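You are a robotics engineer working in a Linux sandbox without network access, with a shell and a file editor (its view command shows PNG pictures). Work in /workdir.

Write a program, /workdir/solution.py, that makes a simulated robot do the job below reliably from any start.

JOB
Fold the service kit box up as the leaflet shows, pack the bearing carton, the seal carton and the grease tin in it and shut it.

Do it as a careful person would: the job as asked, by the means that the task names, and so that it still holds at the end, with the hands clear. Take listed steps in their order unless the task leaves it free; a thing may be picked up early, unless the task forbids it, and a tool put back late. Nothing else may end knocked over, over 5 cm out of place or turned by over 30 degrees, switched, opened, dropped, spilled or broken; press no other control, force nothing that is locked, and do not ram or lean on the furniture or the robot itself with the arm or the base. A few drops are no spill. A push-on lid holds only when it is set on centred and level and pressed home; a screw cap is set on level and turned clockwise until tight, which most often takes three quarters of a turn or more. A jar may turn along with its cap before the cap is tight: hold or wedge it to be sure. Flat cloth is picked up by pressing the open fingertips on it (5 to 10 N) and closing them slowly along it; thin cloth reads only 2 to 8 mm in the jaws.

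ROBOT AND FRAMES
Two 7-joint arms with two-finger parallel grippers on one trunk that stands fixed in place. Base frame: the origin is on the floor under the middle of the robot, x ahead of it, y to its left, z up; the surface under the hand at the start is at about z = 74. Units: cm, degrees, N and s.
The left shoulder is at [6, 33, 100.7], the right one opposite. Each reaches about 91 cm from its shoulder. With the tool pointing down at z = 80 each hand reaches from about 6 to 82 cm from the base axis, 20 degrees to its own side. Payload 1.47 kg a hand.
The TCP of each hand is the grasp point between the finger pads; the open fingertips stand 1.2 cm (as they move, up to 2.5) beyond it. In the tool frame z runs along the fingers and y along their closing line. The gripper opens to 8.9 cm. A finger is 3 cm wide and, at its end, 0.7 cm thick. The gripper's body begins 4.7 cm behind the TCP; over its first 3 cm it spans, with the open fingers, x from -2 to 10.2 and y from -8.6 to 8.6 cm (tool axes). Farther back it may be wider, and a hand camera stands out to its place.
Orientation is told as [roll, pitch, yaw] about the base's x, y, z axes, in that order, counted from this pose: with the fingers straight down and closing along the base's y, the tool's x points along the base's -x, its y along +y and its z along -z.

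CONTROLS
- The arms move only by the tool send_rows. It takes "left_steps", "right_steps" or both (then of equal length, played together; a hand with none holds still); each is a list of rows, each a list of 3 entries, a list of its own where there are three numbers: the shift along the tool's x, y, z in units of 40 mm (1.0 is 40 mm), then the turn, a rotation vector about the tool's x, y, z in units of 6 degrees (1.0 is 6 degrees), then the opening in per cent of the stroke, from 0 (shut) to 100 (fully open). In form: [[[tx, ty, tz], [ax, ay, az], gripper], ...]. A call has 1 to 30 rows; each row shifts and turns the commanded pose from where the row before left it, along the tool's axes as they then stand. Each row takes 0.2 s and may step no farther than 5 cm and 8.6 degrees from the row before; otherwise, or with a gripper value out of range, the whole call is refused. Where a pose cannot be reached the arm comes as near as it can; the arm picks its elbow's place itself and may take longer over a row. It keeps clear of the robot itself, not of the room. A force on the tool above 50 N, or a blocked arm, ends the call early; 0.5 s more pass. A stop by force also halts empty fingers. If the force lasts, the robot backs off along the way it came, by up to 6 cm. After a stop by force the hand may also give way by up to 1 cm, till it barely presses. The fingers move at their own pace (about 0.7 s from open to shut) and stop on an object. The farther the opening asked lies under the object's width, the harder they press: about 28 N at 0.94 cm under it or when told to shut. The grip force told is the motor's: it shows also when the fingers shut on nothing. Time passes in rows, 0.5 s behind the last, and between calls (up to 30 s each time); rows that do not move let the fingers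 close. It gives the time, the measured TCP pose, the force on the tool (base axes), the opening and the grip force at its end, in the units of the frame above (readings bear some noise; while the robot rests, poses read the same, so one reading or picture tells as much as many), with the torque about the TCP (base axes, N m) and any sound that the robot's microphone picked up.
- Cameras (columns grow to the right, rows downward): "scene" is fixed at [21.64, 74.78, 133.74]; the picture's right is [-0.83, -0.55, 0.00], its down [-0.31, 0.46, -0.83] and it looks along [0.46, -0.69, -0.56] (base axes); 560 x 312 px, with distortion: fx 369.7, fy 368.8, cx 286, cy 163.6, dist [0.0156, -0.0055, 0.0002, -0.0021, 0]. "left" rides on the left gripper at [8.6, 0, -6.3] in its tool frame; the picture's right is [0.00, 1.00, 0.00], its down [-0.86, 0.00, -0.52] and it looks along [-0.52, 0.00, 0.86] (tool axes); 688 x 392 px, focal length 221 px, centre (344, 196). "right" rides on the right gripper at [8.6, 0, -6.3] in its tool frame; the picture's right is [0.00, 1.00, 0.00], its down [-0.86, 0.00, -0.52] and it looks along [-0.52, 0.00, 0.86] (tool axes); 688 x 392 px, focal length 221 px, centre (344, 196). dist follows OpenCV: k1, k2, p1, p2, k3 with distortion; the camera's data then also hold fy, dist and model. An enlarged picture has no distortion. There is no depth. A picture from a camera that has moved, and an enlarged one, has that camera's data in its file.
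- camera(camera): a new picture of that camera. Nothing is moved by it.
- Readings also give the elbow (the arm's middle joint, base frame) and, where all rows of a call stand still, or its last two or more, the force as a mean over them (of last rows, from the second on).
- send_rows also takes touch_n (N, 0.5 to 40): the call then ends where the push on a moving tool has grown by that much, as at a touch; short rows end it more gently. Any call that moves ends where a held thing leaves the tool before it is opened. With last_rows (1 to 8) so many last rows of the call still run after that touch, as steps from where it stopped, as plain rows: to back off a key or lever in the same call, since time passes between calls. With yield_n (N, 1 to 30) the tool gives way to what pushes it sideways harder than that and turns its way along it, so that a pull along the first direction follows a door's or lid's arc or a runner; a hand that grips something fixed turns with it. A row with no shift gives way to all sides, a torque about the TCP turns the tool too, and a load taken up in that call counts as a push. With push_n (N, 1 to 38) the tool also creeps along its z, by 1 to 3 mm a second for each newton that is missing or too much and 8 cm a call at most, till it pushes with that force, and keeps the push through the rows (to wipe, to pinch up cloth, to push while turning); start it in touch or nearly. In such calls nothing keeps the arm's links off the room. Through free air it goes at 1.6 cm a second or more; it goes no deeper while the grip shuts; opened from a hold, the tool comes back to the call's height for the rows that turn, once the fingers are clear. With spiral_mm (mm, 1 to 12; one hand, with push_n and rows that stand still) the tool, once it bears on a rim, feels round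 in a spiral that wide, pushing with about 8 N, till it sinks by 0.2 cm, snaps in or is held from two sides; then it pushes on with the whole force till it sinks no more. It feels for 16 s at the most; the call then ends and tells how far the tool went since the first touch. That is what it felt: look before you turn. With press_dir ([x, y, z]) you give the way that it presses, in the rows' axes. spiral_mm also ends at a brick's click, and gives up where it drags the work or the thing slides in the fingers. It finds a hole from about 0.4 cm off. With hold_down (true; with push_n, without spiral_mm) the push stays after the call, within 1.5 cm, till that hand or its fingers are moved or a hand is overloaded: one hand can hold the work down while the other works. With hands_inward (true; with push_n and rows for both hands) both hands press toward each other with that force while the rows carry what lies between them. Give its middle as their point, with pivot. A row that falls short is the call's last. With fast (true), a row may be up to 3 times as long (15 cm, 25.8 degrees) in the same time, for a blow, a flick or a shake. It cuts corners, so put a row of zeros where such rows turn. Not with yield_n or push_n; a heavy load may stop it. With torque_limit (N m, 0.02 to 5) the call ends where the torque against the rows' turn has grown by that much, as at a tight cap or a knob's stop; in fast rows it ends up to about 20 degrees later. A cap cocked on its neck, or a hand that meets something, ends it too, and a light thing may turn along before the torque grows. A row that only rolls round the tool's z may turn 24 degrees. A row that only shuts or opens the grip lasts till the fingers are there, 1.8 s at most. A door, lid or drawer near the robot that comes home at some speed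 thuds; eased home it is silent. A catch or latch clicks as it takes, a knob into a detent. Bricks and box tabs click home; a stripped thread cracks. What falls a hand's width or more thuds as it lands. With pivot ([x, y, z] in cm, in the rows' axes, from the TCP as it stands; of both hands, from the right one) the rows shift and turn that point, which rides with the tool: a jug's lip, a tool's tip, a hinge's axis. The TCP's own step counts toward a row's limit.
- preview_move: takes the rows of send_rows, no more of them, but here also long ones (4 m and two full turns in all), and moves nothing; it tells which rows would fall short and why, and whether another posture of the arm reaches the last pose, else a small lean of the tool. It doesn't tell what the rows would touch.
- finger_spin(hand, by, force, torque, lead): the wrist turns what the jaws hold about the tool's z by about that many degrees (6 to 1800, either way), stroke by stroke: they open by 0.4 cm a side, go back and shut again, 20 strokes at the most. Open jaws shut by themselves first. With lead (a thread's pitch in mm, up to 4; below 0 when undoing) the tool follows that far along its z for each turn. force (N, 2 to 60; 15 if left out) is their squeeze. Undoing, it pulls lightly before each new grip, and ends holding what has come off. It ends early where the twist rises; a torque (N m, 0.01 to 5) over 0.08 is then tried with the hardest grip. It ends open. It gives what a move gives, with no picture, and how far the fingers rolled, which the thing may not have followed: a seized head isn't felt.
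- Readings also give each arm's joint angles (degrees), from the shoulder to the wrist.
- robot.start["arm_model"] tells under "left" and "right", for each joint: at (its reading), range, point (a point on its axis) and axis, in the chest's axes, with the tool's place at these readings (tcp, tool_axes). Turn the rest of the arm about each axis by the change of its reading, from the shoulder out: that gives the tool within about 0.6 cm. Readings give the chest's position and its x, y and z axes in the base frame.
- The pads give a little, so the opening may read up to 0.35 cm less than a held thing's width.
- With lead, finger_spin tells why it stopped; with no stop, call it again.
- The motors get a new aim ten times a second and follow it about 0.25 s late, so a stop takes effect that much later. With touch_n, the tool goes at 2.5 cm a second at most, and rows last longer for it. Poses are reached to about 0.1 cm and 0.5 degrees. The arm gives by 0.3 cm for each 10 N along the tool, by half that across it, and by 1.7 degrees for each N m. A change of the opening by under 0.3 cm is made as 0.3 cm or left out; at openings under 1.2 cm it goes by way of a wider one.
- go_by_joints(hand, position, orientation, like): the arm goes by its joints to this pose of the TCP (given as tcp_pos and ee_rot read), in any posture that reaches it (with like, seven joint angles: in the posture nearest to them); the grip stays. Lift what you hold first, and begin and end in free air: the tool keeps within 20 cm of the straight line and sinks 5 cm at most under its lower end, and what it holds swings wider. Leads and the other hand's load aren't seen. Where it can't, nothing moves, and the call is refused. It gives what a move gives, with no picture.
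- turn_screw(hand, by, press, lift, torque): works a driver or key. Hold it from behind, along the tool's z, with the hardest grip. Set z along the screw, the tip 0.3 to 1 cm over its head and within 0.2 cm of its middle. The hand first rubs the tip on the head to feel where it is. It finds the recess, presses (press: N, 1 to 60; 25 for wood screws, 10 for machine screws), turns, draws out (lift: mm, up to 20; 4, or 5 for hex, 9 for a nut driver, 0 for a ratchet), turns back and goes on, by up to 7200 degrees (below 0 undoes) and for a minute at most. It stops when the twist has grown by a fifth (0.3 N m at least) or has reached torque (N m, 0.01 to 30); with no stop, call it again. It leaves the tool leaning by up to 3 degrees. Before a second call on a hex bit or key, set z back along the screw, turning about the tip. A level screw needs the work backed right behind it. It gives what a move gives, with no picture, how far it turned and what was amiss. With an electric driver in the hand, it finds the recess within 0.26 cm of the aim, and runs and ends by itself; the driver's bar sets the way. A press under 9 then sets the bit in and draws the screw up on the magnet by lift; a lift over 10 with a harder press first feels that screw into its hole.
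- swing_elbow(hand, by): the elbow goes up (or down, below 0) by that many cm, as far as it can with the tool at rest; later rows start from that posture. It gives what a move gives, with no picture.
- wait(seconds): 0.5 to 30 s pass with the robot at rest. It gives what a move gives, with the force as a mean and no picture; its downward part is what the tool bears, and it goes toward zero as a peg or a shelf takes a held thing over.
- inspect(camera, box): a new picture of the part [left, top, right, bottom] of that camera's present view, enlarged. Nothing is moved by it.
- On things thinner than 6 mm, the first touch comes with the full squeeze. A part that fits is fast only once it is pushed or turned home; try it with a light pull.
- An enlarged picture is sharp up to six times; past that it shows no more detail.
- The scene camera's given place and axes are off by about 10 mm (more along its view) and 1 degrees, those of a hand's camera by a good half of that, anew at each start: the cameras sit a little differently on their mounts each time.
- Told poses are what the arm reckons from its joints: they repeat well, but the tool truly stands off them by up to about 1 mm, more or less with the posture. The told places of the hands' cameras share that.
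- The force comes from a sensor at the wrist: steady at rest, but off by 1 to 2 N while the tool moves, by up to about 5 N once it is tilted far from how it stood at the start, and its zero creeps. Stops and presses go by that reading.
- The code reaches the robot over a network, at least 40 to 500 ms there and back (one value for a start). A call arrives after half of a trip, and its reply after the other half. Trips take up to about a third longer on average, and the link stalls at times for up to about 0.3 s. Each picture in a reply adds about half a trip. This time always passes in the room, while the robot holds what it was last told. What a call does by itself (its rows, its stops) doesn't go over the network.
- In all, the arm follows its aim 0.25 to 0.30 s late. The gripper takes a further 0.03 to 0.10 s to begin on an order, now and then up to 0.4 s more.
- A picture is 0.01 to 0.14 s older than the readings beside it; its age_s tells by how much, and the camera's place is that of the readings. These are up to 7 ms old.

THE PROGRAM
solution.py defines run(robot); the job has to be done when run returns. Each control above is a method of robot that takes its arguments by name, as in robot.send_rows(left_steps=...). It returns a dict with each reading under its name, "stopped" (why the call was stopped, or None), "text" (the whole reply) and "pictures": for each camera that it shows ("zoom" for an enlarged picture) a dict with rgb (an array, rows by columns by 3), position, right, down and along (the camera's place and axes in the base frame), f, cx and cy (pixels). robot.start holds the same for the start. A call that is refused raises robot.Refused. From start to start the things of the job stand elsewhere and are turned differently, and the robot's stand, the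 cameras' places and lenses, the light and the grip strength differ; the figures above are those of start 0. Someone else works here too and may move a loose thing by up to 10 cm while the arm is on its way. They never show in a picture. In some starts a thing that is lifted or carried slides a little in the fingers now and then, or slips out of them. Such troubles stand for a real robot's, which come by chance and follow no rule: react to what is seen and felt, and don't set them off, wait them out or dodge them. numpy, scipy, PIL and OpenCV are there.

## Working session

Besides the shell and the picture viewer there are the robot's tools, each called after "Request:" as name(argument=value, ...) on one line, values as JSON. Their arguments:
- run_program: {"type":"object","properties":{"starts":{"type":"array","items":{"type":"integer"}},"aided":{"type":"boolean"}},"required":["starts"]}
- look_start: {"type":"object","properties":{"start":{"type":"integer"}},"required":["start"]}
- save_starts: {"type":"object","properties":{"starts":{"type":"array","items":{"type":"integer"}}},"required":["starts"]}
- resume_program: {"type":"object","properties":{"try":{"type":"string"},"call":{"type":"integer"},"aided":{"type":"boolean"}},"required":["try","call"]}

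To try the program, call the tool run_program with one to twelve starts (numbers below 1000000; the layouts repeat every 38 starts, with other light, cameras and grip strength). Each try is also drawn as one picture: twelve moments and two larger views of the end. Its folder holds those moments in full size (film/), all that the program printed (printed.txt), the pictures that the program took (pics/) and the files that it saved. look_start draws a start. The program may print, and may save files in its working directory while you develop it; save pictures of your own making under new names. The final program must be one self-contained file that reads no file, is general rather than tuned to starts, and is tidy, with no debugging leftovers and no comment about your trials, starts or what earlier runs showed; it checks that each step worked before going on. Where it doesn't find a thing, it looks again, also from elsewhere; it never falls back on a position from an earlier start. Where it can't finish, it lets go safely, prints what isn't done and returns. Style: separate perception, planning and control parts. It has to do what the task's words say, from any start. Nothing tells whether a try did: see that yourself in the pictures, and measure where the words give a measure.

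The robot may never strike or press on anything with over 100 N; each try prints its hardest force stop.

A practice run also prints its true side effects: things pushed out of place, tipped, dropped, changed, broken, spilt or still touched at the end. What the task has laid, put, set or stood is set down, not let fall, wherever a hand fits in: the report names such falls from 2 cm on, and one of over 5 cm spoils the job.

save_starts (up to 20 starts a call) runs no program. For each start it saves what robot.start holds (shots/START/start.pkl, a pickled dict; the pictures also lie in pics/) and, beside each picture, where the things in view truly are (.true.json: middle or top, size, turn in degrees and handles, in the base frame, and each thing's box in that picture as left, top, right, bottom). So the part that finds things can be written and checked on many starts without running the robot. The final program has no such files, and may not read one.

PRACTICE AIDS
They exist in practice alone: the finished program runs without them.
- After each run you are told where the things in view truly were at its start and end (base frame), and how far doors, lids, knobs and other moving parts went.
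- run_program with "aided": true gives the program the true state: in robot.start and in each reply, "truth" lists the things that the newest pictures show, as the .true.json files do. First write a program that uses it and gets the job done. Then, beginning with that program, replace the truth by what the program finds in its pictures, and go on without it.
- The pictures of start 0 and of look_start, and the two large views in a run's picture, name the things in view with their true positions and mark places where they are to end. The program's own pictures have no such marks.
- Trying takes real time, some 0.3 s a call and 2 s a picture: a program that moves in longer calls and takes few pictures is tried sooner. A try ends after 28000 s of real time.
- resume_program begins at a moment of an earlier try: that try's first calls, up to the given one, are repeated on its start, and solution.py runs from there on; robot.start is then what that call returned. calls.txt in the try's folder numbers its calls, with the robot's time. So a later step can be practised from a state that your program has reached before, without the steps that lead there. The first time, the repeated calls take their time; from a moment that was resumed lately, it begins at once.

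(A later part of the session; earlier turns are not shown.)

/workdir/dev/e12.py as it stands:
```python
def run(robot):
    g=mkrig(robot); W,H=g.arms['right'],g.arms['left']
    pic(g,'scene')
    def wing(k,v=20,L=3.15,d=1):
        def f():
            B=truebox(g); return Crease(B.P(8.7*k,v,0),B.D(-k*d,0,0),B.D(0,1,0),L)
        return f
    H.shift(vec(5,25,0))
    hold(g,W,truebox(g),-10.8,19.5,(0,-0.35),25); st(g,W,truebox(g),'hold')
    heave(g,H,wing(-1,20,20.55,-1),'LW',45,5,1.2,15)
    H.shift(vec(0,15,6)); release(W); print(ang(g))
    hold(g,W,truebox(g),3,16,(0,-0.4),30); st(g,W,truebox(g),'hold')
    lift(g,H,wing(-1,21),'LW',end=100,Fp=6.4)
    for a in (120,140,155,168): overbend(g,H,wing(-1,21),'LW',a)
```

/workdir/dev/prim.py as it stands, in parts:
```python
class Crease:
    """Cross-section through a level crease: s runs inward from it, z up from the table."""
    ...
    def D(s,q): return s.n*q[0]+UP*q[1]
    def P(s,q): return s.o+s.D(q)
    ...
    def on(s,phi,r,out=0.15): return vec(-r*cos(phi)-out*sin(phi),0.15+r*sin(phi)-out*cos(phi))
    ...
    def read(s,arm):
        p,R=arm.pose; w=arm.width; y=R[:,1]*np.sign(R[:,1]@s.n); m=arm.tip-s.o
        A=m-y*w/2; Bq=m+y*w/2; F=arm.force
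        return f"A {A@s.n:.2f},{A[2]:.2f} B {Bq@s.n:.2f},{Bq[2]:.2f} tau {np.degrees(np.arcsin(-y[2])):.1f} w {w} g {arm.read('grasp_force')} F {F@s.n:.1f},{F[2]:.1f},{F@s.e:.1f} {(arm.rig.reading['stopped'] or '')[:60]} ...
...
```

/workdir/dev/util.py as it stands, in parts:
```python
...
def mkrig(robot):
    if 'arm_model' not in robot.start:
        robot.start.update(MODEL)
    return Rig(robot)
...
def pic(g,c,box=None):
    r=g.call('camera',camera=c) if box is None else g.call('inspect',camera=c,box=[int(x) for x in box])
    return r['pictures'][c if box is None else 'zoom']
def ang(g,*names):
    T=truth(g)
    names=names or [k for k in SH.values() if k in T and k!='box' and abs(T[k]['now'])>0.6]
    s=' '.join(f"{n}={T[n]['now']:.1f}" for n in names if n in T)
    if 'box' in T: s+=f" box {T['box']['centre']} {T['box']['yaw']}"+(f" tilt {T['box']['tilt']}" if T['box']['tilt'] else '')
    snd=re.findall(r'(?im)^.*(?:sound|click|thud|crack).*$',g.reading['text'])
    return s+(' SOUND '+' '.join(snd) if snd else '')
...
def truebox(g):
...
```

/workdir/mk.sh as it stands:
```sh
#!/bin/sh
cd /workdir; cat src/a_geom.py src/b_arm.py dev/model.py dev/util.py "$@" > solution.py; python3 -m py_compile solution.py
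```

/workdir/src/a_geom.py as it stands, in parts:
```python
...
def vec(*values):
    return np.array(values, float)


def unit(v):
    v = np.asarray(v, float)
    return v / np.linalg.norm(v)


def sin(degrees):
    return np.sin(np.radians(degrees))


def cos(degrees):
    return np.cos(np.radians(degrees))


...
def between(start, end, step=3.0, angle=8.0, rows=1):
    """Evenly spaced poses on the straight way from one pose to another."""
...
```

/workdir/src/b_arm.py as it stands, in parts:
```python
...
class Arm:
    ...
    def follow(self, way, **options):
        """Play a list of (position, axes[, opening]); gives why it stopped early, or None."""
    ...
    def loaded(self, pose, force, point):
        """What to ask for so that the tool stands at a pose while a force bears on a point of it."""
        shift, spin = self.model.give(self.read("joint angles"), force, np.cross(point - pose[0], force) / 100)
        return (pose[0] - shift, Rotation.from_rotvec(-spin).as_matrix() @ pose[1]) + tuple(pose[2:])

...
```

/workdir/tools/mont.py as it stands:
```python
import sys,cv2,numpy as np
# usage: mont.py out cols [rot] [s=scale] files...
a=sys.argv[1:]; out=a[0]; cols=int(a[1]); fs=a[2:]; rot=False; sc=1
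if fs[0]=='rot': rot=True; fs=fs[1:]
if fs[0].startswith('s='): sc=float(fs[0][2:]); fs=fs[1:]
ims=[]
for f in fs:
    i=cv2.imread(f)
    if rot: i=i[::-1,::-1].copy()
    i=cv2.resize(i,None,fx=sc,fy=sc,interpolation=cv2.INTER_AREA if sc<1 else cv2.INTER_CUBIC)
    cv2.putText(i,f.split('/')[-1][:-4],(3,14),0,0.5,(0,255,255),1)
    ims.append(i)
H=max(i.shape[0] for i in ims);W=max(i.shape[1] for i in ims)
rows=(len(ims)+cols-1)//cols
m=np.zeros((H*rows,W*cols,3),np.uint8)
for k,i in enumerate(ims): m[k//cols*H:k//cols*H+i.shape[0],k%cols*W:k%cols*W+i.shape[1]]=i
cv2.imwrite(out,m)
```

Request:
resume_program(try="runs/028_start33", call=13, aided=true)

```text
start 33: the program ran to its end; ended at 35 s after 11 calls; force stops 0; side effects: kit box left dust is still touched; picture: runs/029_start33/film.png
truly, at the start (base frame, cm): service kit box middle [53.2, -4.5, 74.1], turned -7.0 degrees; bearing carton middle [48.8, -34.0, 74.8], turned 114.0 degrees; service kit box inside top [53.3, -4.3, 74.3], turned -7.0 degrees; seal carton middle [58.8, -47.4, 74.8], turned 176.0 degrees; grease tin middle [73.7, 26.6, 74.9], turned 94.0 degrees; service kit box left back ear middle [43.5, 6.8, 74.1], turned to 0.0 degrees (shut 90.0, open 0.0); service kit box left lid wing middle [45.5, 16.5, 74.1], turned to 0.0 degrees (shut 90.0, open 0.0); service kit box left side middle [42.3, -3.1, 74.1], turned to 0.0 degrees (shut 90.0, open 0.0); service kit box back wall middle [54.4, 5.6, 74.1], turned to -0.0 degrees (shut 90.0, open 0.0); service kit box lid middle [55.6, 15.0, 74.1], turned to 0.0 degrees (shut 90.0, open 0.0); service kit box left front ear middle [41.1, -13.2, 74.1], turned to 0.0 degrees (shut 90.0, open 0.0); service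 kit box inner wall middle [51.5, -18.9, 74.1], turned to 0.0 degrees (shut 90.0, open 0.0); service kit box wall top middle [51.8, -16.7, 74.1], turned to 0.0 degrees (shut 90.0, open 0.0); service kit box front wall middle [52.1, -14.5, 74.1], turned to -0.0 degrees (shut 90.0, open 0.0); service kit box lid flap middle [56.6, 24.1, 74.1], turned to 0.0 degrees (shut 90.0, open 0.0); service kit box right lid wing middle [65.7, 14.1, 74.1], turned to 0.0 degrees (shut 90.0, open 0.0)
truly, at the end (base frame, cm): service kit box middle [53.3, -4.4, 74.2], turned -7.0 degrees; bearing carton middle [48.8, -34.0, 74.8], turned 114.0 degrees; service kit box inside top [53.3, -4.3, 74.3], turned -7.0 degrees; seal carton middle [58.8, -47.4, 74.8], turned 176.0 degrees; grease tin middle [73.7, 26.6, 74.9], turned 94.0 degrees; service kit box left lid wing middle [45.6, 16.5, 74.1], turned to -0.1 degrees (shut 90.0, open 0.0); service kit box right lid wing middle [65.7, 14.1, 74.2], turned to 1.4 degrees (shut 90.0, open 0.0); service kit box left back ear middle [43.5, 6.8, 74.2], turned to 1.3 degrees (shut 90.0, open 0.0); service kit box lid middle [55.6, 15.1, 74.1], turned to 0.4 degrees (shut 90.0, open 0.0); service kit box right back ear middle [65.4, 4.2, 74.2], turned to -0.1 degrees (shut 90.0, open 0.0); service kit box lid flap middle [56.7, 24.1, 74.2], turned to 0.1 degrees (shut 90.0, open 0.0); service kit box back wall middle [54.5, 5.6, 74.2], turned to -0.4 degrees (shut 90.0, open 0.0); service kit box left side middle [42.3, -3.1, 74.2], turned to 0.8 degrees (shut 90.0, open 0.0); service kit box right side middle [64.3, -5.7, 74.2], turned to -0.0 degrees (shut 90.0, open 0.0); service kit box left front ear middle [41.1, -13.2, 74.2], turned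 to -0.0 degrees (shut 90.0, open 0.0); leaflet middle [90.1, -3.4, 87.3], turned -72.0 degrees
truly, parts that move: service kit box left back ear turns from 90 (shut) to 0 (open) degrees: 0 at the start, 0 to 1.3 on the way, 1.3 at the end; service kit box left lid wing turns from 90 (shut) to 0 (open) degrees: 0 at the start, -0.1 to 5 on the way, -0.1 at the end; service kit box left side turns from 90 (shut) to 0 (open) degrees: 0 at the start, 0 to 4 on the way, 0.8 at the end; service kit box back wall turns from 90 (shut) to 0 (open) degrees: -0 at the start, -1.2 to -0 on the way, -0.4 at the end; service kit box lid turns from 90 (shut) to 0 (open) degrees: 0 at the start, 0 to 1.8 on the way, 0.4 at the end; service kit box left front ear turns from 90 (shut) to 0 (open) degrees: 0 at the start, 0 to 0 on the way, -0 at the end; service kit box inner wall turns from 90 (shut) to 0 (open) degrees: 0 at the start, 0 to 0 on the way, 0 at the end; service kit box wall top turns from 90 (shut) to 0 (open) degrees: 0 at the start, 0 to 0 on the way, 0 at the end
A -20.31,0.15 B -15.26,0.67 tau -5.9 w 5.08 g 2.5 F -5.4,0.2,-0.9  RW=-0.0 LW=-0.1 box [53.3, -4.4, 74.2] -7.0 [ 0.3  0.2 25. ] [44.97 16.81 77.04] [ 43.   37.8   8.2 104.2  14.8  23.1 132.8]
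A -20.31,0.16 B -15.26,0.69 tau -6.0 w 5.08 g 2.5 F -4.9,-0.5,-0.9  RW=-0.0 LW=-0.0 box [53.3, -4.4, 74.2] -7.0 [ 0.3  0.4 25.1] [44.97 16.81 77.04] 
A -20.32,0.24 B -15.26,0.77 tau -6.0 w 5.08 g 2.1 F -5.0,-0.6,-0.9  RW=0.2 LW=0.2 box [53.3, -4.4, 74.2] -7.0 [ 0.3  0.5 25.3] [44.97 16.81 77.04] 
A -20.31,0.45 B -15.26,0.98 tau -6.0 w 5.08 g 2.4 F -4.8,-0.7,-0.8  RW=0.4 LW=0.7 box [53.3, -4.4, 74.3] -7.0 tilt 1 [ 0.4  0.5 25.1] [44.97 16.81 77.04] [ 43.   37.8   8.2 104.2  14.8  23.1 132.8]
A -20.33,0.62 B -15.28,1.15 tau -6.0 w 5.08 g 2.4 F -4.8,-0.8,-0.7  RW=0.7 LW=1.1 box [53.3, -4.4, 74.4] -7.0 tilt 1 [ 0.3  0.5 25. ] [44.97 16.81 77.04] 
A -20.31,0.93 B -15.25,1.46 tau -6.0 w 5.08 g 2.7 F -4.3,-0.7,-0.6  RW=0.8 LW=1.8 box [53.3, -4.4, 74.5] -7.0 tilt 2 [ 0.3  0.2 25.1] [44.96 16.81 77.04] 
A -20.28,1.41 B -15.23,1.94 tau -6.0 w 5.08 g 2.2 F -4.6,-0.8,-0.9  RW=1.2 LW=2.8 box [53.2, -4.4, 74.7] -7.0 tilt 3 [ 0.2  0.4 25.2] [44.96 16.81 77.04] [ 43.   37.8   8.2 104.2  14.8  23.1 132.8]
A -20.20,2.32 B -15.15,2.86 tau -6.1 w 5.08 g 2.1 F -3.7,-0.9,-0.8  RW=1.6 LW=5.0 box [53.2, -4.4, 75.3] -7.0 tilt 6 [ 0.   0.2 25.3] [44.96 16.81 77.05] 
A -20.05,4.41 B -15.08,4.96 tau -6.3 w 5.0 g 0.0 F 0.2,-0.2,-0.3  RW=1.4 LW=-0.1 box [53.3, -4.4, 74.2] -7.0 [ 0.3  0.3 25.2] [44.96 16.81 77.04] 
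A -20.10,6.42 B -15.13,6.97 tau -6.3 w 5.0 g 0.0 F 0.1,-0.1,-0.2  RW=1.4 LW=-0.1 box [53.3, -4.4, 74.2] -7.0 [ 0.4  0.5 25. ] [44.96 16.81 77.04] [ 43.   37.8   8.2 104.2  14.8  23.1 132.8]
t: 35.3
left_tcp_pos: [64.74, 14.3, 82.94]
left_ee_rot: [-6.3, 0.1, -97.0]
left_contact_force: [-0.1, -0.2, -0.1]
left_ft_torque: [0.03, 0.0, -0.01]
left_width: 5.0
left_grasp_force: 0.0
left_joint angles: [22.0, 41.8, -6.6, 79.1, 5.9, 65.6, 97.1]
left_elbow: [27.88, 24.8, 119.11]
right_tcp_pos: [44
```

```bash
cd /workdir; sed -i "s/'LW',45,5,1.2,15)/'LW',45,9,2.5,15,verbose=True)/; s/(0,-0.35),25)/(0,-0.35),30)/" dev/e12.py; ./mk.sh dev/prim.py dev/e12.py
```

```text
(no output)
```

Request:
run_program(starts=[33], aided=true)

```text
start 33: the program ran to its end; ended at 35 s after 18 calls; force stops 1, the hardest at 50 N; side effects: kit box left dust is still touched; picture: runs/030_start33/film.png
truly, at the start (base frame, cm): service kit box middle [53.2, -4.5, 74.1], turned -7.0 degrees; bearing carton middle [48.8, -34.0, 74.8], turned 114.0 degrees; service kit box inside top [53.3, -4.3, 74.3], turned -7.0 degrees; seal carton middle [58.8, -47.4, 74.8], turned 176.0 degrees; grease tin middle [73.7, 26.6, 74.9], turned 94.0 degrees; service kit box left back ear middle [43.5, 6.8, 74.1], turned to 0.0 degrees (shut 90.0, open 0.0); service kit box left lid wing middle [45.5, 16.5, 74.1], turned to 0.0 degrees (shut 90.0, open 0.0); service kit box left side middle [42.3, -3.1, 74.1], turned to 0.0 degrees (shut 90.0, open 0.0); service kit box back wall middle [54.4, 5.6, 74.1], turned to -0.0 degrees (shut 90.0, open 0.0); service kit box lid middle [55.6, 15.0, 74.1], turned to 0.0 degrees (shut 90.0, open 0.0); service kit box left front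 ear middle [41.1, -13.2, 74.1], turned to 0.0 degrees (shut 90.0, open 0.0); service kit box inner wall middle [51.5, -18.9, 74.1], turned to 0.0 degrees (shut 90.0, open 0.0); service kit box wall top middle [51.8, -16.7, 74.1], turned to 0.0 degrees (shut 90.0, open 0.0); service kit box front wall middle [52.1, -14.5, 74.1], turned to -0.0 degrees (shut 90.0, open 0.0); service kit box lid flap middle [56.6, 24.1, 74.1], turned to 0.0 degrees (shut 90.0, open 0.0); service kit box right lid wing middle [65.7, 14.1, 74.1], turned to 0.0 degrees (shut 90.0, open 0.0)
truly, at the end (base frame, cm): service kit box middle [53.1, -4.6, 74.2], turned -8.0 degrees; bearing carton middle [48.8, -34.0, 74.8], turned 114.0 degrees; service kit box inside top [53.1, -4.4, 74.3], turned -8.0 degrees; seal carton middle [58.8, -47.4, 74.8], turned 176.0 degrees; grease tin middle [73.7, 26.6, 74.9], turned 94.0 degrees; service kit box left lid wing middle [45.7, 16.5, 74.1], turned to -0.0 degrees (shut 90.0, open 0.0); service kit box right lid wing middle [65.8, 13.8, 74.2], turned to 0.4 degrees (shut 90.0, open 0.0); service kit box left back ear middle [43.5, 6.8, 74.3], turned to 1.3 degrees (shut 90.0, open 0.0); service kit box lid middle [55.7, 14.9, 74.1], turned to 0.6 degrees (shut 90.0, open 0.0); service kit box right back ear middle [65.3, 3.9, 74.2], turned to 0.7 degrees (shut 90.0, open 0.0); service kit box lid flap middle [56.9, 23.9, 74.2], turned to 0.0 degrees (shut 90.0, open 0.0); service kit box back wall middle [54.4, 5.4, 74.2], turned to -0.8 degrees (shut 90.0, open 0.0); service kit box left side middle [42.1, -3.1, 74.2], turned to 1.0 degrees (shut 90.0, open 0.0); service kit box right side middle [64.0, -6.1, 74.2], turned to 0.0 degrees (shut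 90.0, open 0.0); leaflet middle [90.1, -3.4, 87.3], turned -72.0 degrees; service kit box left front ear middle [40.8, -13.2, 74.2], turned to 0.2 degrees (shut 90.0, open 0.0)
truly, parts that move: service kit box left back ear turns from 90 (shut) to 0 (open) degrees: 0 at the start, 0 to 1.9 on the way, 1.3 at the end; service kit box left lid wing turns from 90 (shut) to 0 (open) degrees: 0 at the start, -0.1 to 7.9 on the way, -0 at the end; service kit box left side turns from 90 (shut) to 0 (open) degrees: 0 at the start, 0 to 5.6 on the way, 1 at the end; service kit box back wall turns from 90 (shut) to 0 (open) degrees: -0 at the start, -1.4 to -0 on the way, -0.8 at the end; service kit box lid turns from 90 (shut) to 0 (open) degrees: 0 at the start, 0 to 3.5 on the way, 0.6 at the end; service kit box left front ear turns from 90 (shut) to 0 (open) degrees: 0 at the start, 0 to 0.2 on the way, 0.2 at the end; service kit box inner wall turns from 90 (shut) to 0 (open) degrees: 0 at the start, 0 to 0 on the way, 0 at the end; service kit box wall top turns from 90 (shut) to 0 (open) degrees: 0 at the start, 0 to 0 on the way, 0 at the end
hold r tip [-10.8   20.9    0.77] F [ 0.6  0.8 29.5] w 0.0  |  box [53.3, -4.4, 74.2] -7.0
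 down A -21.11,0.12 B -16.13,0.61 tau -5.7 w 5.0 g 0.1 F 0.4,1.8,0.1 
 edge A -20.33,0.09 B -15.28,0.64 tau -6.2 w 5.08 g 3.3 F -5.1,2.4,-0.1 
 edge A -20.59,0.10 B -15.47,0.64 tau -6.0 w 5.14 g 4.8 F -8.9,1.0,-0.5 
 heave A -20.24,3.60 B -15.13,4.14 tau -6.0 w 5.14 g 4.5 F -9.5,0.0,-0.8  LW=7.9 box [53.0, -4.4, 76.1] -7.0 tilt 9
 heave A -18.72,7.89 B -13.74,8.42 tau -6.1 w 5.0 g 0.1 F 0.3,-0.1,-0.3 stopped in row 5 (right hand): the force on the tool passed  LW=-0.0 box [53.1, -4.6, 74.2] -8.0
 heave A -14.79,13.11 B -9.83,13.71 tau -6.9 w 5.0 g 0.0 F -0.0,-0.2,-0.3  LW=-0.0 box [53.1, -4.6, 74.2] -8.0
 heave A -13.90,13.93 B -8.93,14.53 tau -7.0 w 5.0 g 0.2 F 0.1,-0.3,-0.3  LW=-0.0 box [53.1, -4.6, 74.2] -8.0
 heaved LW=-0.0 box [53.1, -4.6, 74.2] -8.0
```

```bash
cd /workdir; cat > dev/e13.py <<'EOF'
def zoom_tip(g,arm,point,half=28):
    p,R=arm.pose; d=R.T@(point-p)-vec(8.6,0,-6.3); z=d@unit([-.52,0,.86])
    x,y=344+221*d[1]/z,196+221*(d@unit([-.86,0,-.52]))/z
    return pic(g,arm.hand,(x-half*1.75,y-half,x+half*1.75,y+half))
def run(robot):
    g=mkrig(robot); W,H=g.arms['right'],g.arms['left']
    pic(g,'left'); B=truebox(g)
    S=Crease(B.P(-8.7,20,0),B.D(-1,0,0),B.D(0,1,0),20.55)
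    H.opening=5; p0,R=H.pose; L=20.55; last=0
    H.aim=H.loaded(H.pose,H.force,H.tip)[:2]
    for phi in (0,2,5,8,10,12,14,16,19):
        d=S.D(S.on(phi,L,0.05)-S.on(0,L,0.05))
        F=9*vec(cos(phi),-sin(phi))+min(2,phi/7)*vec(sin(phi),cos(phi))
        H.follow(between(H.aim,H.loaded((p0+d,R),-S.D(F),H.tip-S.n*2.5),rows=4)); print(S.read(H),ang(g,'RW','LW','LID'),W.force)
        zoom_tip(g,H,H.tip-S.n*2.5+S.e*1.5)
EOF
./mk.sh dev/prim.py dev/e13.py
```

```text
(no output)
```

Request:
resume_program(try="runs/030_start33", call=13, aided=true)

```text
start 33: the program ran to its end; ended at 41 s after 19 calls; force stops 0; side effects: kit box right dust is still touched; kit box left dust is still touched; picture: runs/031_start33/film.png
truly, at the start (base frame, cm): service kit box middle [53.2, -4.5, 74.1], turned -7.0 degrees; bearing carton middle [48.8, -34.0, 74.8], turned 114.0 degrees; service kit box inside top [53.3, -4.3, 74.3], turned -7.0 degrees; seal carton middle [58.8, -47.4, 74.8], turned 176.0 degrees; grease tin middle [73.7, 26.6, 74.9], turned 94.0 degrees; service kit box left back ear middle [43.5, 6.8, 74.1], turned to 0.0 degrees (shut 90.0, open 0.0); service kit box left lid wing middle [45.5, 16.5, 74.1], turned to 0.0 degrees (shut 90.0, open 0.0); service kit box left side middle [42.3, -3.1, 74.1], turned to 0.0 degrees (shut 90.0, open 0.0); service kit box back wall middle [54.4, 5.6, 74.1], turned to -0.0 degrees (shut 90.0, open 0.0); service kit box lid middle [55.6, 15.0, 74.1], turned to 0.0 degrees (shut 90.0, open 0.0); service kit box left front ear middle [41.1, -13.2, 74.1], turned to 0.0 degrees (shut 90.0, open 0.0); service kit box inner wall middle [51.5, -18.9, 74.1], turned to 0.0 degrees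 (shut 90.0, open 0.0); service kit box wall top middle [51.8, -16.7, 74.1], turned to 0.0 degrees (shut 90.0, open 0.0); service kit box front wall middle [52.1, -14.5, 74.1], turned to -0.0 degrees (shut 90.0, open 0.0); service kit box lid flap middle [56.6, 24.1, 74.1], turned to 0.0 degrees (shut 90.0, open 0.0); service kit box right lid wing middle [65.7, 14.1, 74.1], turned to 0.0 degrees (shut 90.0, open 0.0)
truly, at the end (base frame, cm): service kit box middle [52.5, -4.3, 78.1], turned -7.0 degrees; bearing carton middle [48.8, -34.0, 74.8], turned 114.0 degrees; service kit box inside top [52.5, -4.1, 78.2], turned -7.0 degrees; seal carton middle [58.8, -47.4, 74.8], turned 176.0 degrees; grease tin middle [73.7, 26.6, 74.9], turned 94.0 degrees; service kit box left lid wing middle [45.5, 16.5, 74.2], turned to 13.7 degrees (shut 90.0, open 0.0); service kit box right lid wing middle [64.7, 14.2, 80.2], turned to 5.9 degrees (shut 90.0, open 0.0); service kit box left back ear middle [43.4, 6.9, 74.4], turned to 4.1 degrees (shut 90.0, open 0.0); service kit box lid middle [55.1, 15.1, 77.0], turned to 6.8 degrees (shut 90.0, open 0.0); service kit box right back ear middle [64.3, 4.3, 80.6], turned to -0.0 degrees (shut 90.0, open 0.0); service kit box lid flap middle [56.2, 24.2, 77.0], turned to 0.0 degrees (shut 90.0, open 0.0); service kit box back wall middle [53.9, 5.6, 77.2], turned to -2.0 degrees (shut 90.0, open 0.0); service kit box left side middle [41.9, -3.0, 75.0], turned to 9.8 degrees (shut 90.0, open 0.0); service kit box right side middle [63.0, -5.5, 81.4], turned to -0.0 degrees (shut 90.0, open 0.0); service kit box left front ear middle [40.5, -13.0, 75.8], turned to 0.0 degrees (shut 90.0, open 0.0); service kit box right front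 ear middle [61.5, -15.6, 82.2], turned to 0.0 degrees (shut 90.0, open 0.0)
truly, parts that move: service kit box left back ear turns from 90 (shut) to 0 (open) degrees: 0 at the start, 0 to 4.1 on the way, 4.1 at the end; service kit box left lid wing turns from 90 (shut) to 0 (open) degrees: 0 at the start, -0.1 to 13.7 on the way, 13.7 at the end; service kit box left side turns from 90 (shut) to 0 (open) degrees: 0 at the start, 0 to 9.8 on the way, 9.8 at the end; service kit box back wall turns from 90 (shut) to 0 (open) degrees: -0 at the start, -2 to -0 on the way, -2 at the end; service kit box lid turns from 90 (shut) to 0 (open) degrees: 0 at the start, 0 to 6.8 on the way, 6.8 at the end; service kit box left front ear turns from 90 (shut) to 0 (open) degrees: 0 at the start, 0 to 0 on the way, 0 at the end; service kit box inner wall turns from 90 (shut) to 0 (open) degrees: 0 at the start, 0 to 0 on the way, 0 at the end; service kit box wall top turns from 90 (shut) to 0 (open) degrees: 0 at the start, 0 to 0 on the way, 0 at the end
A -20.30,0.17 B -15.19,0.71 tau -6.0 w 5.14 g 4.9 F -10.0,-0.5,-0.6  RW=0.3 LW=-0.1 LID=0.0 box [53.3, -4.4, 74.2] -7.0 [ 0.4  0.8 29.7]
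A -20.27,0.87 B -15.16,1.41 tau -6.0 w 5.14 g 5.0 F -9.7,-0.6,0.5  RW=1.6 LW=1.5 LID=0.1 box [53.2, -4.4, 74.4] -7.0 tilt 2 [ 0.2  0.6 29.6]
A -20.20,1.93 B -15.09,2.47 tau -6.0 w 5.14 g 4.9 F -9.8,-0.5,-0.5  RW=2.6 LW=3.9 LID=1.1 box [53.2, -4.4, 75.0] -7.0 tilt 5 [ 0.3  0.8 29.6]
A -20.06,3.05 B -14.95,3.61 tau -6.2 w 5.14 g 4.5 F -9.2,0.2,-1.2  RW=3.3 LW=6.5 LID=2.6 box [53.1, -4.4, 75.7] -7.0 tilt 8 [-0.2  0.1 30.7]
A -19.95,3.73 B -14.84,4.29 tau -6.3 w 5.14 g 5.1 F -9.5,0.2,0.3  RW=3.8 LW=8.0 LID=3.5 box [53.0, -4.4, 76.2] -7.0 tilt 10 [-0.1  0.5 29.8]
A -19.79,4.42 B -14.68,4.98 tau -6.3 w 5.14 g 5.0 F -8.6,0.0,-0.4  RW=4.1 LW=9.7 LID=4.4 box [52.9, -4.4, 76.6] -7.0 tilt 12 [-0.1  0.6 29.9]
A -19.65,5.09 B -14.54,5.65 tau -6.3 w 5.14 g 4.1 F -8.6,0.1,0.4  RW=4.6 LW=11.2 LID=5.3 box [52.8, -4.4, 77.0] -7.0 tilt 14 [-0.4  0.2 30.4]
A -19.44,5.79 B -14.33,6.35 tau -6.3 w 5.14 g 4.6 F -8.8,0.4,0.7  RW=5.2 LW=12.9 LID=6.1 box [52.7, -4.3, 77.5] -7.0 tilt 16 [-0.3  0.4 30.2]
A -19.16,6.79 B -14.05,7.35 tau -6.2 w 5.14 g 5.0 F -9.2,0.7,0.3  RW=5.9 LW=13.7 LID=6.8 box [52.5, -4.3, 78.1] -7.0 tilt 18 [-0.7  0.2 30.6]
```

```bash
cd /workdir; python3 tools/mont.py v/a.png 3 s=0.6 runs/031_start33/pics/*zoom.png
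```

```text
(no output)
```

View /workdir/v/a.png

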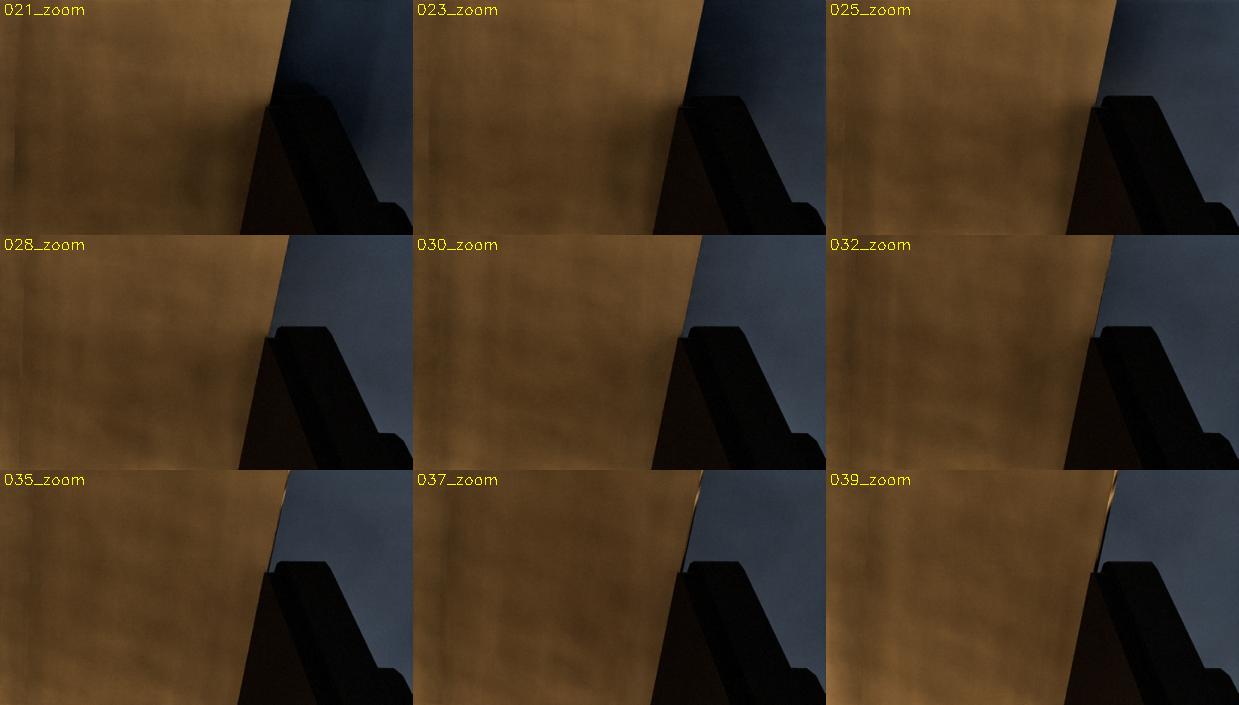

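```bash
cd /workdir && ls && cat mk.sh && cat src/a_geom.py src/b_arm.py
```

```text
__pycache__
dev
mk.sh
pics
runs
shots
solution.py
src
start0
tools
v
#!/bin/sh
cd /workdir; cat src/a_geom.py src/b_arm.py dev/model.py dev/util.py "$@" > solution.py; python3 -m py_compile solution.py
import re

import cv2
import numpy as np
from scipy.optimize import least_squares
from scipy.spatial.transform import Rotation

# ======================================================================
# Geometry helpers
# ======================================================================

UP = np.array([0.0, 0.0, 1.0])
TOOL_DOWN = np.diag([-1.0, 1.0, -1.0])
STROKE = 8.88
TIP_THICKNESS = 0.6
TIP_HALF_WIDTH = 1.5


class Trouble(Exception):
    """A step could not be done."""


def vec(*values):
    return np.array(values, float)


def unit(v):
    v = np.asarray(v, float)
    return v / np.linalg.norm(v)


def sin(degrees):
    return np.sin(np.radians(degrees))


def cos(degrees):
    return np.cos(np.radians(degrees))


def wrap(degrees, period=360.0):
    return (degrees + period / 2) % period - period / 2


def turn(axis, degrees):
    return Rotation.from_rotvec(unit(axis) * np.radians(degrees)).as_matrix()


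def rotvec(matrix):
    return Rotation.from_matrix(matrix).as_rotvec()


def tool_axes(along, camera_side):
    """Tool axes with the fingers along one direction and the camera toward another."""
    z = unit(along)
    x = unit(np.asarray(camera_side, float) - z * (z @ camera_side))
    return np.column_stack([x, np.cross(z, x), z])


def tip_length(opening):
    """How far the fingertips stand beyond the TCP at this opening."""
    spread = 3.546 - (STROKE - opening) / 2
    return np.sqrt(5.5 ** 2 - spread ** 2) - 3.004


def between(start, end, step=3.0, angle=8.0, rows=1):
    """Evenly spaced poses on the straight way from one pose to another."""
    (p, a), (q, b) = start[:2], end[:2]
    spin = rotvec(a.T @ b)
    n = int(max(rows, np.ceil(np.linalg.norm(q - p) / step), np.ceil(np.degrees(np.linalg.norm(spin)) / angle)))
    return [(p + (q - p) * k / n, a @ Rotation.from_rotvec(spin * k / n).as_matrix()) + tuple(end[2:])
            for k in range(1, n + 1)]


class Kinematics:
    """One arm's joint model, used to choose plain elbow-up postures."""

    def __init__(self, model, chest, chest_axes):
        axes = np.array(chest_axes, float).T
        self.at = np.array(model["at"], float)
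        self.range = np.array(model["range"], float)
        self.axis = [axes @ unit(a) for a in model["axis"]]
        self.point = [chest + axes @ p for p in model["point"]]
        self.tcp = chest + axes @ model["tcp"]
        self.tool = Rotation.from_matrix(axes @ np.array(model["tool_axes"], float).T).as_matrix()

    def chain(self, joints):
        """The tool's pose, and a point on each joint's axis with that axis."""
        rotation, shift, hinges = np.eye(3), np.zeros(3), []
        for axis, point, change in zip(self.axis, self.point, joints - self.at):
            hinges.append((rotation @ point + shift, rotation @ axis))
            step = turn(axis, change)
            shift = shift + rotation @ (point - step @ point)
            rotation = rotation @ step
        return rotation @ self.tcp + shift, rotation @ self.tool, hinges

    def forward(self, joints):
        return self.chain(joints)[:2]

    def give(self, joints, force, torque):
        """Shift (cm) and turn (rad) of the tool under a force (N) and a torque (N m)."""
        tcp, axes, hinges = self.chain(joints)
        jacobian = np.array([np.concatenate([np.cross(a, tcp - p) / 100, a]) for p, a in hinges]).T
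        motion = jacobian @ jacobian.T @ np.concatenate([force, torque]) / 950
        along = axes[:, 2] * (axes[:, 2] @ force)
        return 100 * motion[:3] + 0.027 * along + 0.019 * (force - along), motion[3:] + 0.028 * torque

    def posture(self, position, axes):
        """Joint angles that reach the pose with the elbow up, or None."""
        reach = position - 20 * axes[:, 2] - self.point[0]
        heading = np.degrees(np.arctan2(reach[1], reach[0]))
        camera = np.degrees(np.arctan2(axes[1, 0], axes[0, 0]))
        seed = vec(heading, 15, 0, 125, 0, 40, np.clip(wrap(heading - camera), -165, 165))

        def error(joints):
            p, r = self.forward(joints)
            return np.concatenate([p - position, 20 * rotvec(r.T @ axes), 0.001 * (joints - seed)[[2, 4]]])

        fit = least_squares(error, seed, bounds=(self.range[:, 0] + 3, self.range[:, 1] - 3), max_nfev=60)
        return fit.x if np.abs(fit.fun[:6]).max() < 0.2 else None


# ======================================================================
# Control: one arm
# ======================================================================

class Rig:
    """The robot with its latest readings and its two arms."""

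    def __init__(self, robot):
        self.robot = robot
        self.reading = dict(robot.start)
        self.arms = {hand: Arm(self, hand) for hand in ("left", "right")}

    def call(self, control, **arguments):
        reply = getattr(self.robot, control)(**arguments)
        self.reading.update(reply)
        return reply


class Arm:
    """One arm. It keeps the pose last asked for, since rows count from there."""

    def __init__(self, rig, hand):
        self.rig, self.hand = rig, hand
        start = rig.reading
        self.side = 1.0 if hand == "left" else -1.0
        self.model = Kinematics(start["arm_model"][hand], np.array(start["chest position"]), start["chest axes"])
        self.aim = self.pose
        self.opening = min(self.width, STROKE)

    def read(self, name):
        return np.array(self.rig.reading[f"{self.hand}_{name}"], float)

    @property
    def pose(self):
        return self.read("tcp_pos"), Rotation.from_euler("xyz", self.read("ee_rot"), degrees=True).as_matrix() @ TOOL_DOWN

    @property
    def force(self):
        return self.read("contact_force")

    @property
    def width(self):
        return float(self.read("width"))

    @property
    def tip(self):
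        position, axes = self.pose
        return position + axes[:, 2] * tip_length(self.width)

    def rows(self, way):
        (p, a), opening, rows = self.aim, self.opening, []
        for q, b, *rest in way:
            opening = rest[0] if rest else opening
            rows.append([(a.T @ (q - p) / 4).tolist(), (np.degrees(rotvec(a.T @ b)) / 6).tolist(),
                         float(np.clip(100 * opening / STROKE, 0, 100))])
            p, a = q, b
        return rows

    def follow(self, way, **options):
        """Play a list of (position, axes[, opening]); gives why it stopped early, or None."""
        for first in range(0, len(way), 30):
            part = way[first:first + 30]
            rows = self.rows(part)
            stopped = self.rig.call("send_rows", **{self.hand + "_steps": rows}, **options)["stopped"]
            if not stopped:
                self.aim, self.opening = tuple(part[-1][:2]), rows[-1][2] * STROKE / 100
                continue
            found = re.search(r"in row (\d+)", stopped)
            row = min(int(found.group(1)), len(part)) - 1 if found else len(part) - 1
            self.opening = rows[row][2] * STROKE / 100
            before, after = (self.aim if row == 0 else part[row - 1]), part[row]
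            line = after[0] - before[0]
            if "row's line" in stopped and line @ line > 1e-8:
                share = (self.pose[0] - before[0]) @ line / (line @ line)
                spin = rotvec(before[1].T @ after[1]) * np.clip(share, 0, 1)
                self.aim = before[0] + line * share, before[1] @ Rotation.from_rotvec(spin).as_matrix()
            else:
                self.aim = self.pose
            return stopped
        return None

    def move(self, position, axes=None, opening=None, step=3.0, rows=1, **options):
        end = (np.asarray(position, float), self.aim[1] if axes is None else axes,
               self.opening if opening is None else opening)
        return self.follow(between(self.aim, end, step, rows=rows), **options)

    def shift(self, by, **options):
        return self.move(self.aim[0] + by, **options)

    def travel(self, position, axes):
        """Go through free air to a pose, in the plain posture."""
        posture = self.model.posture(position, axes)
        if posture is None:
            raise Trouble(f"the {self.hand} hand cannot reach {np.round(position, 1)}")
        angles = Rotation.from_matrix(axes @ TOOL_DOWN).as_euler("xyz", degrees=True)
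        reply = self.rig.call("go_by_joints", hand=self.hand, position=position.tolist(),
                              orientation=angles.tolist(), like=posture.tolist())
        self.aim = self.pose if reply["stopped"] else (position, axes)
        return reply["stopped"]

    def loaded(self, pose, force, point):
        """What to ask for so that the tool stands at a pose while a force bears on a point of it."""
        shift, spin = self.model.give(self.read("joint angles"), force, np.cross(point - pose[0], force) / 100)
        return (pose[0] - shift, Rotation.from_rotvec(-spin).as_matrix() @ pose[1]) + tuple(pose[2:])

    def touch(self, by, newtons=3.0, step=0.2):
        """Move until something is felt; tells whether it was."""
        return self.shift(by, step=step, touch_n=newtons) is not None

    def press_down(self, newtons, point):
        """From a touch, press straight down and stay so while the other hand works."""
        pose = self.pose
        goal = self.loaded(pose, newtons * UP, point)
        self.follow(between(self.aim, goal, rows=4))
        way = unit(goal[0] - pose[0])
        self.rig.call("send_rows", **{self.hand + "_steps": self.rows([self.aim] * 2)},
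                      push_n=-newtons * way[2], hold_down=True, press_dir=(self.aim[1].T @ way).tolist())
        self.aim = self.pose
```

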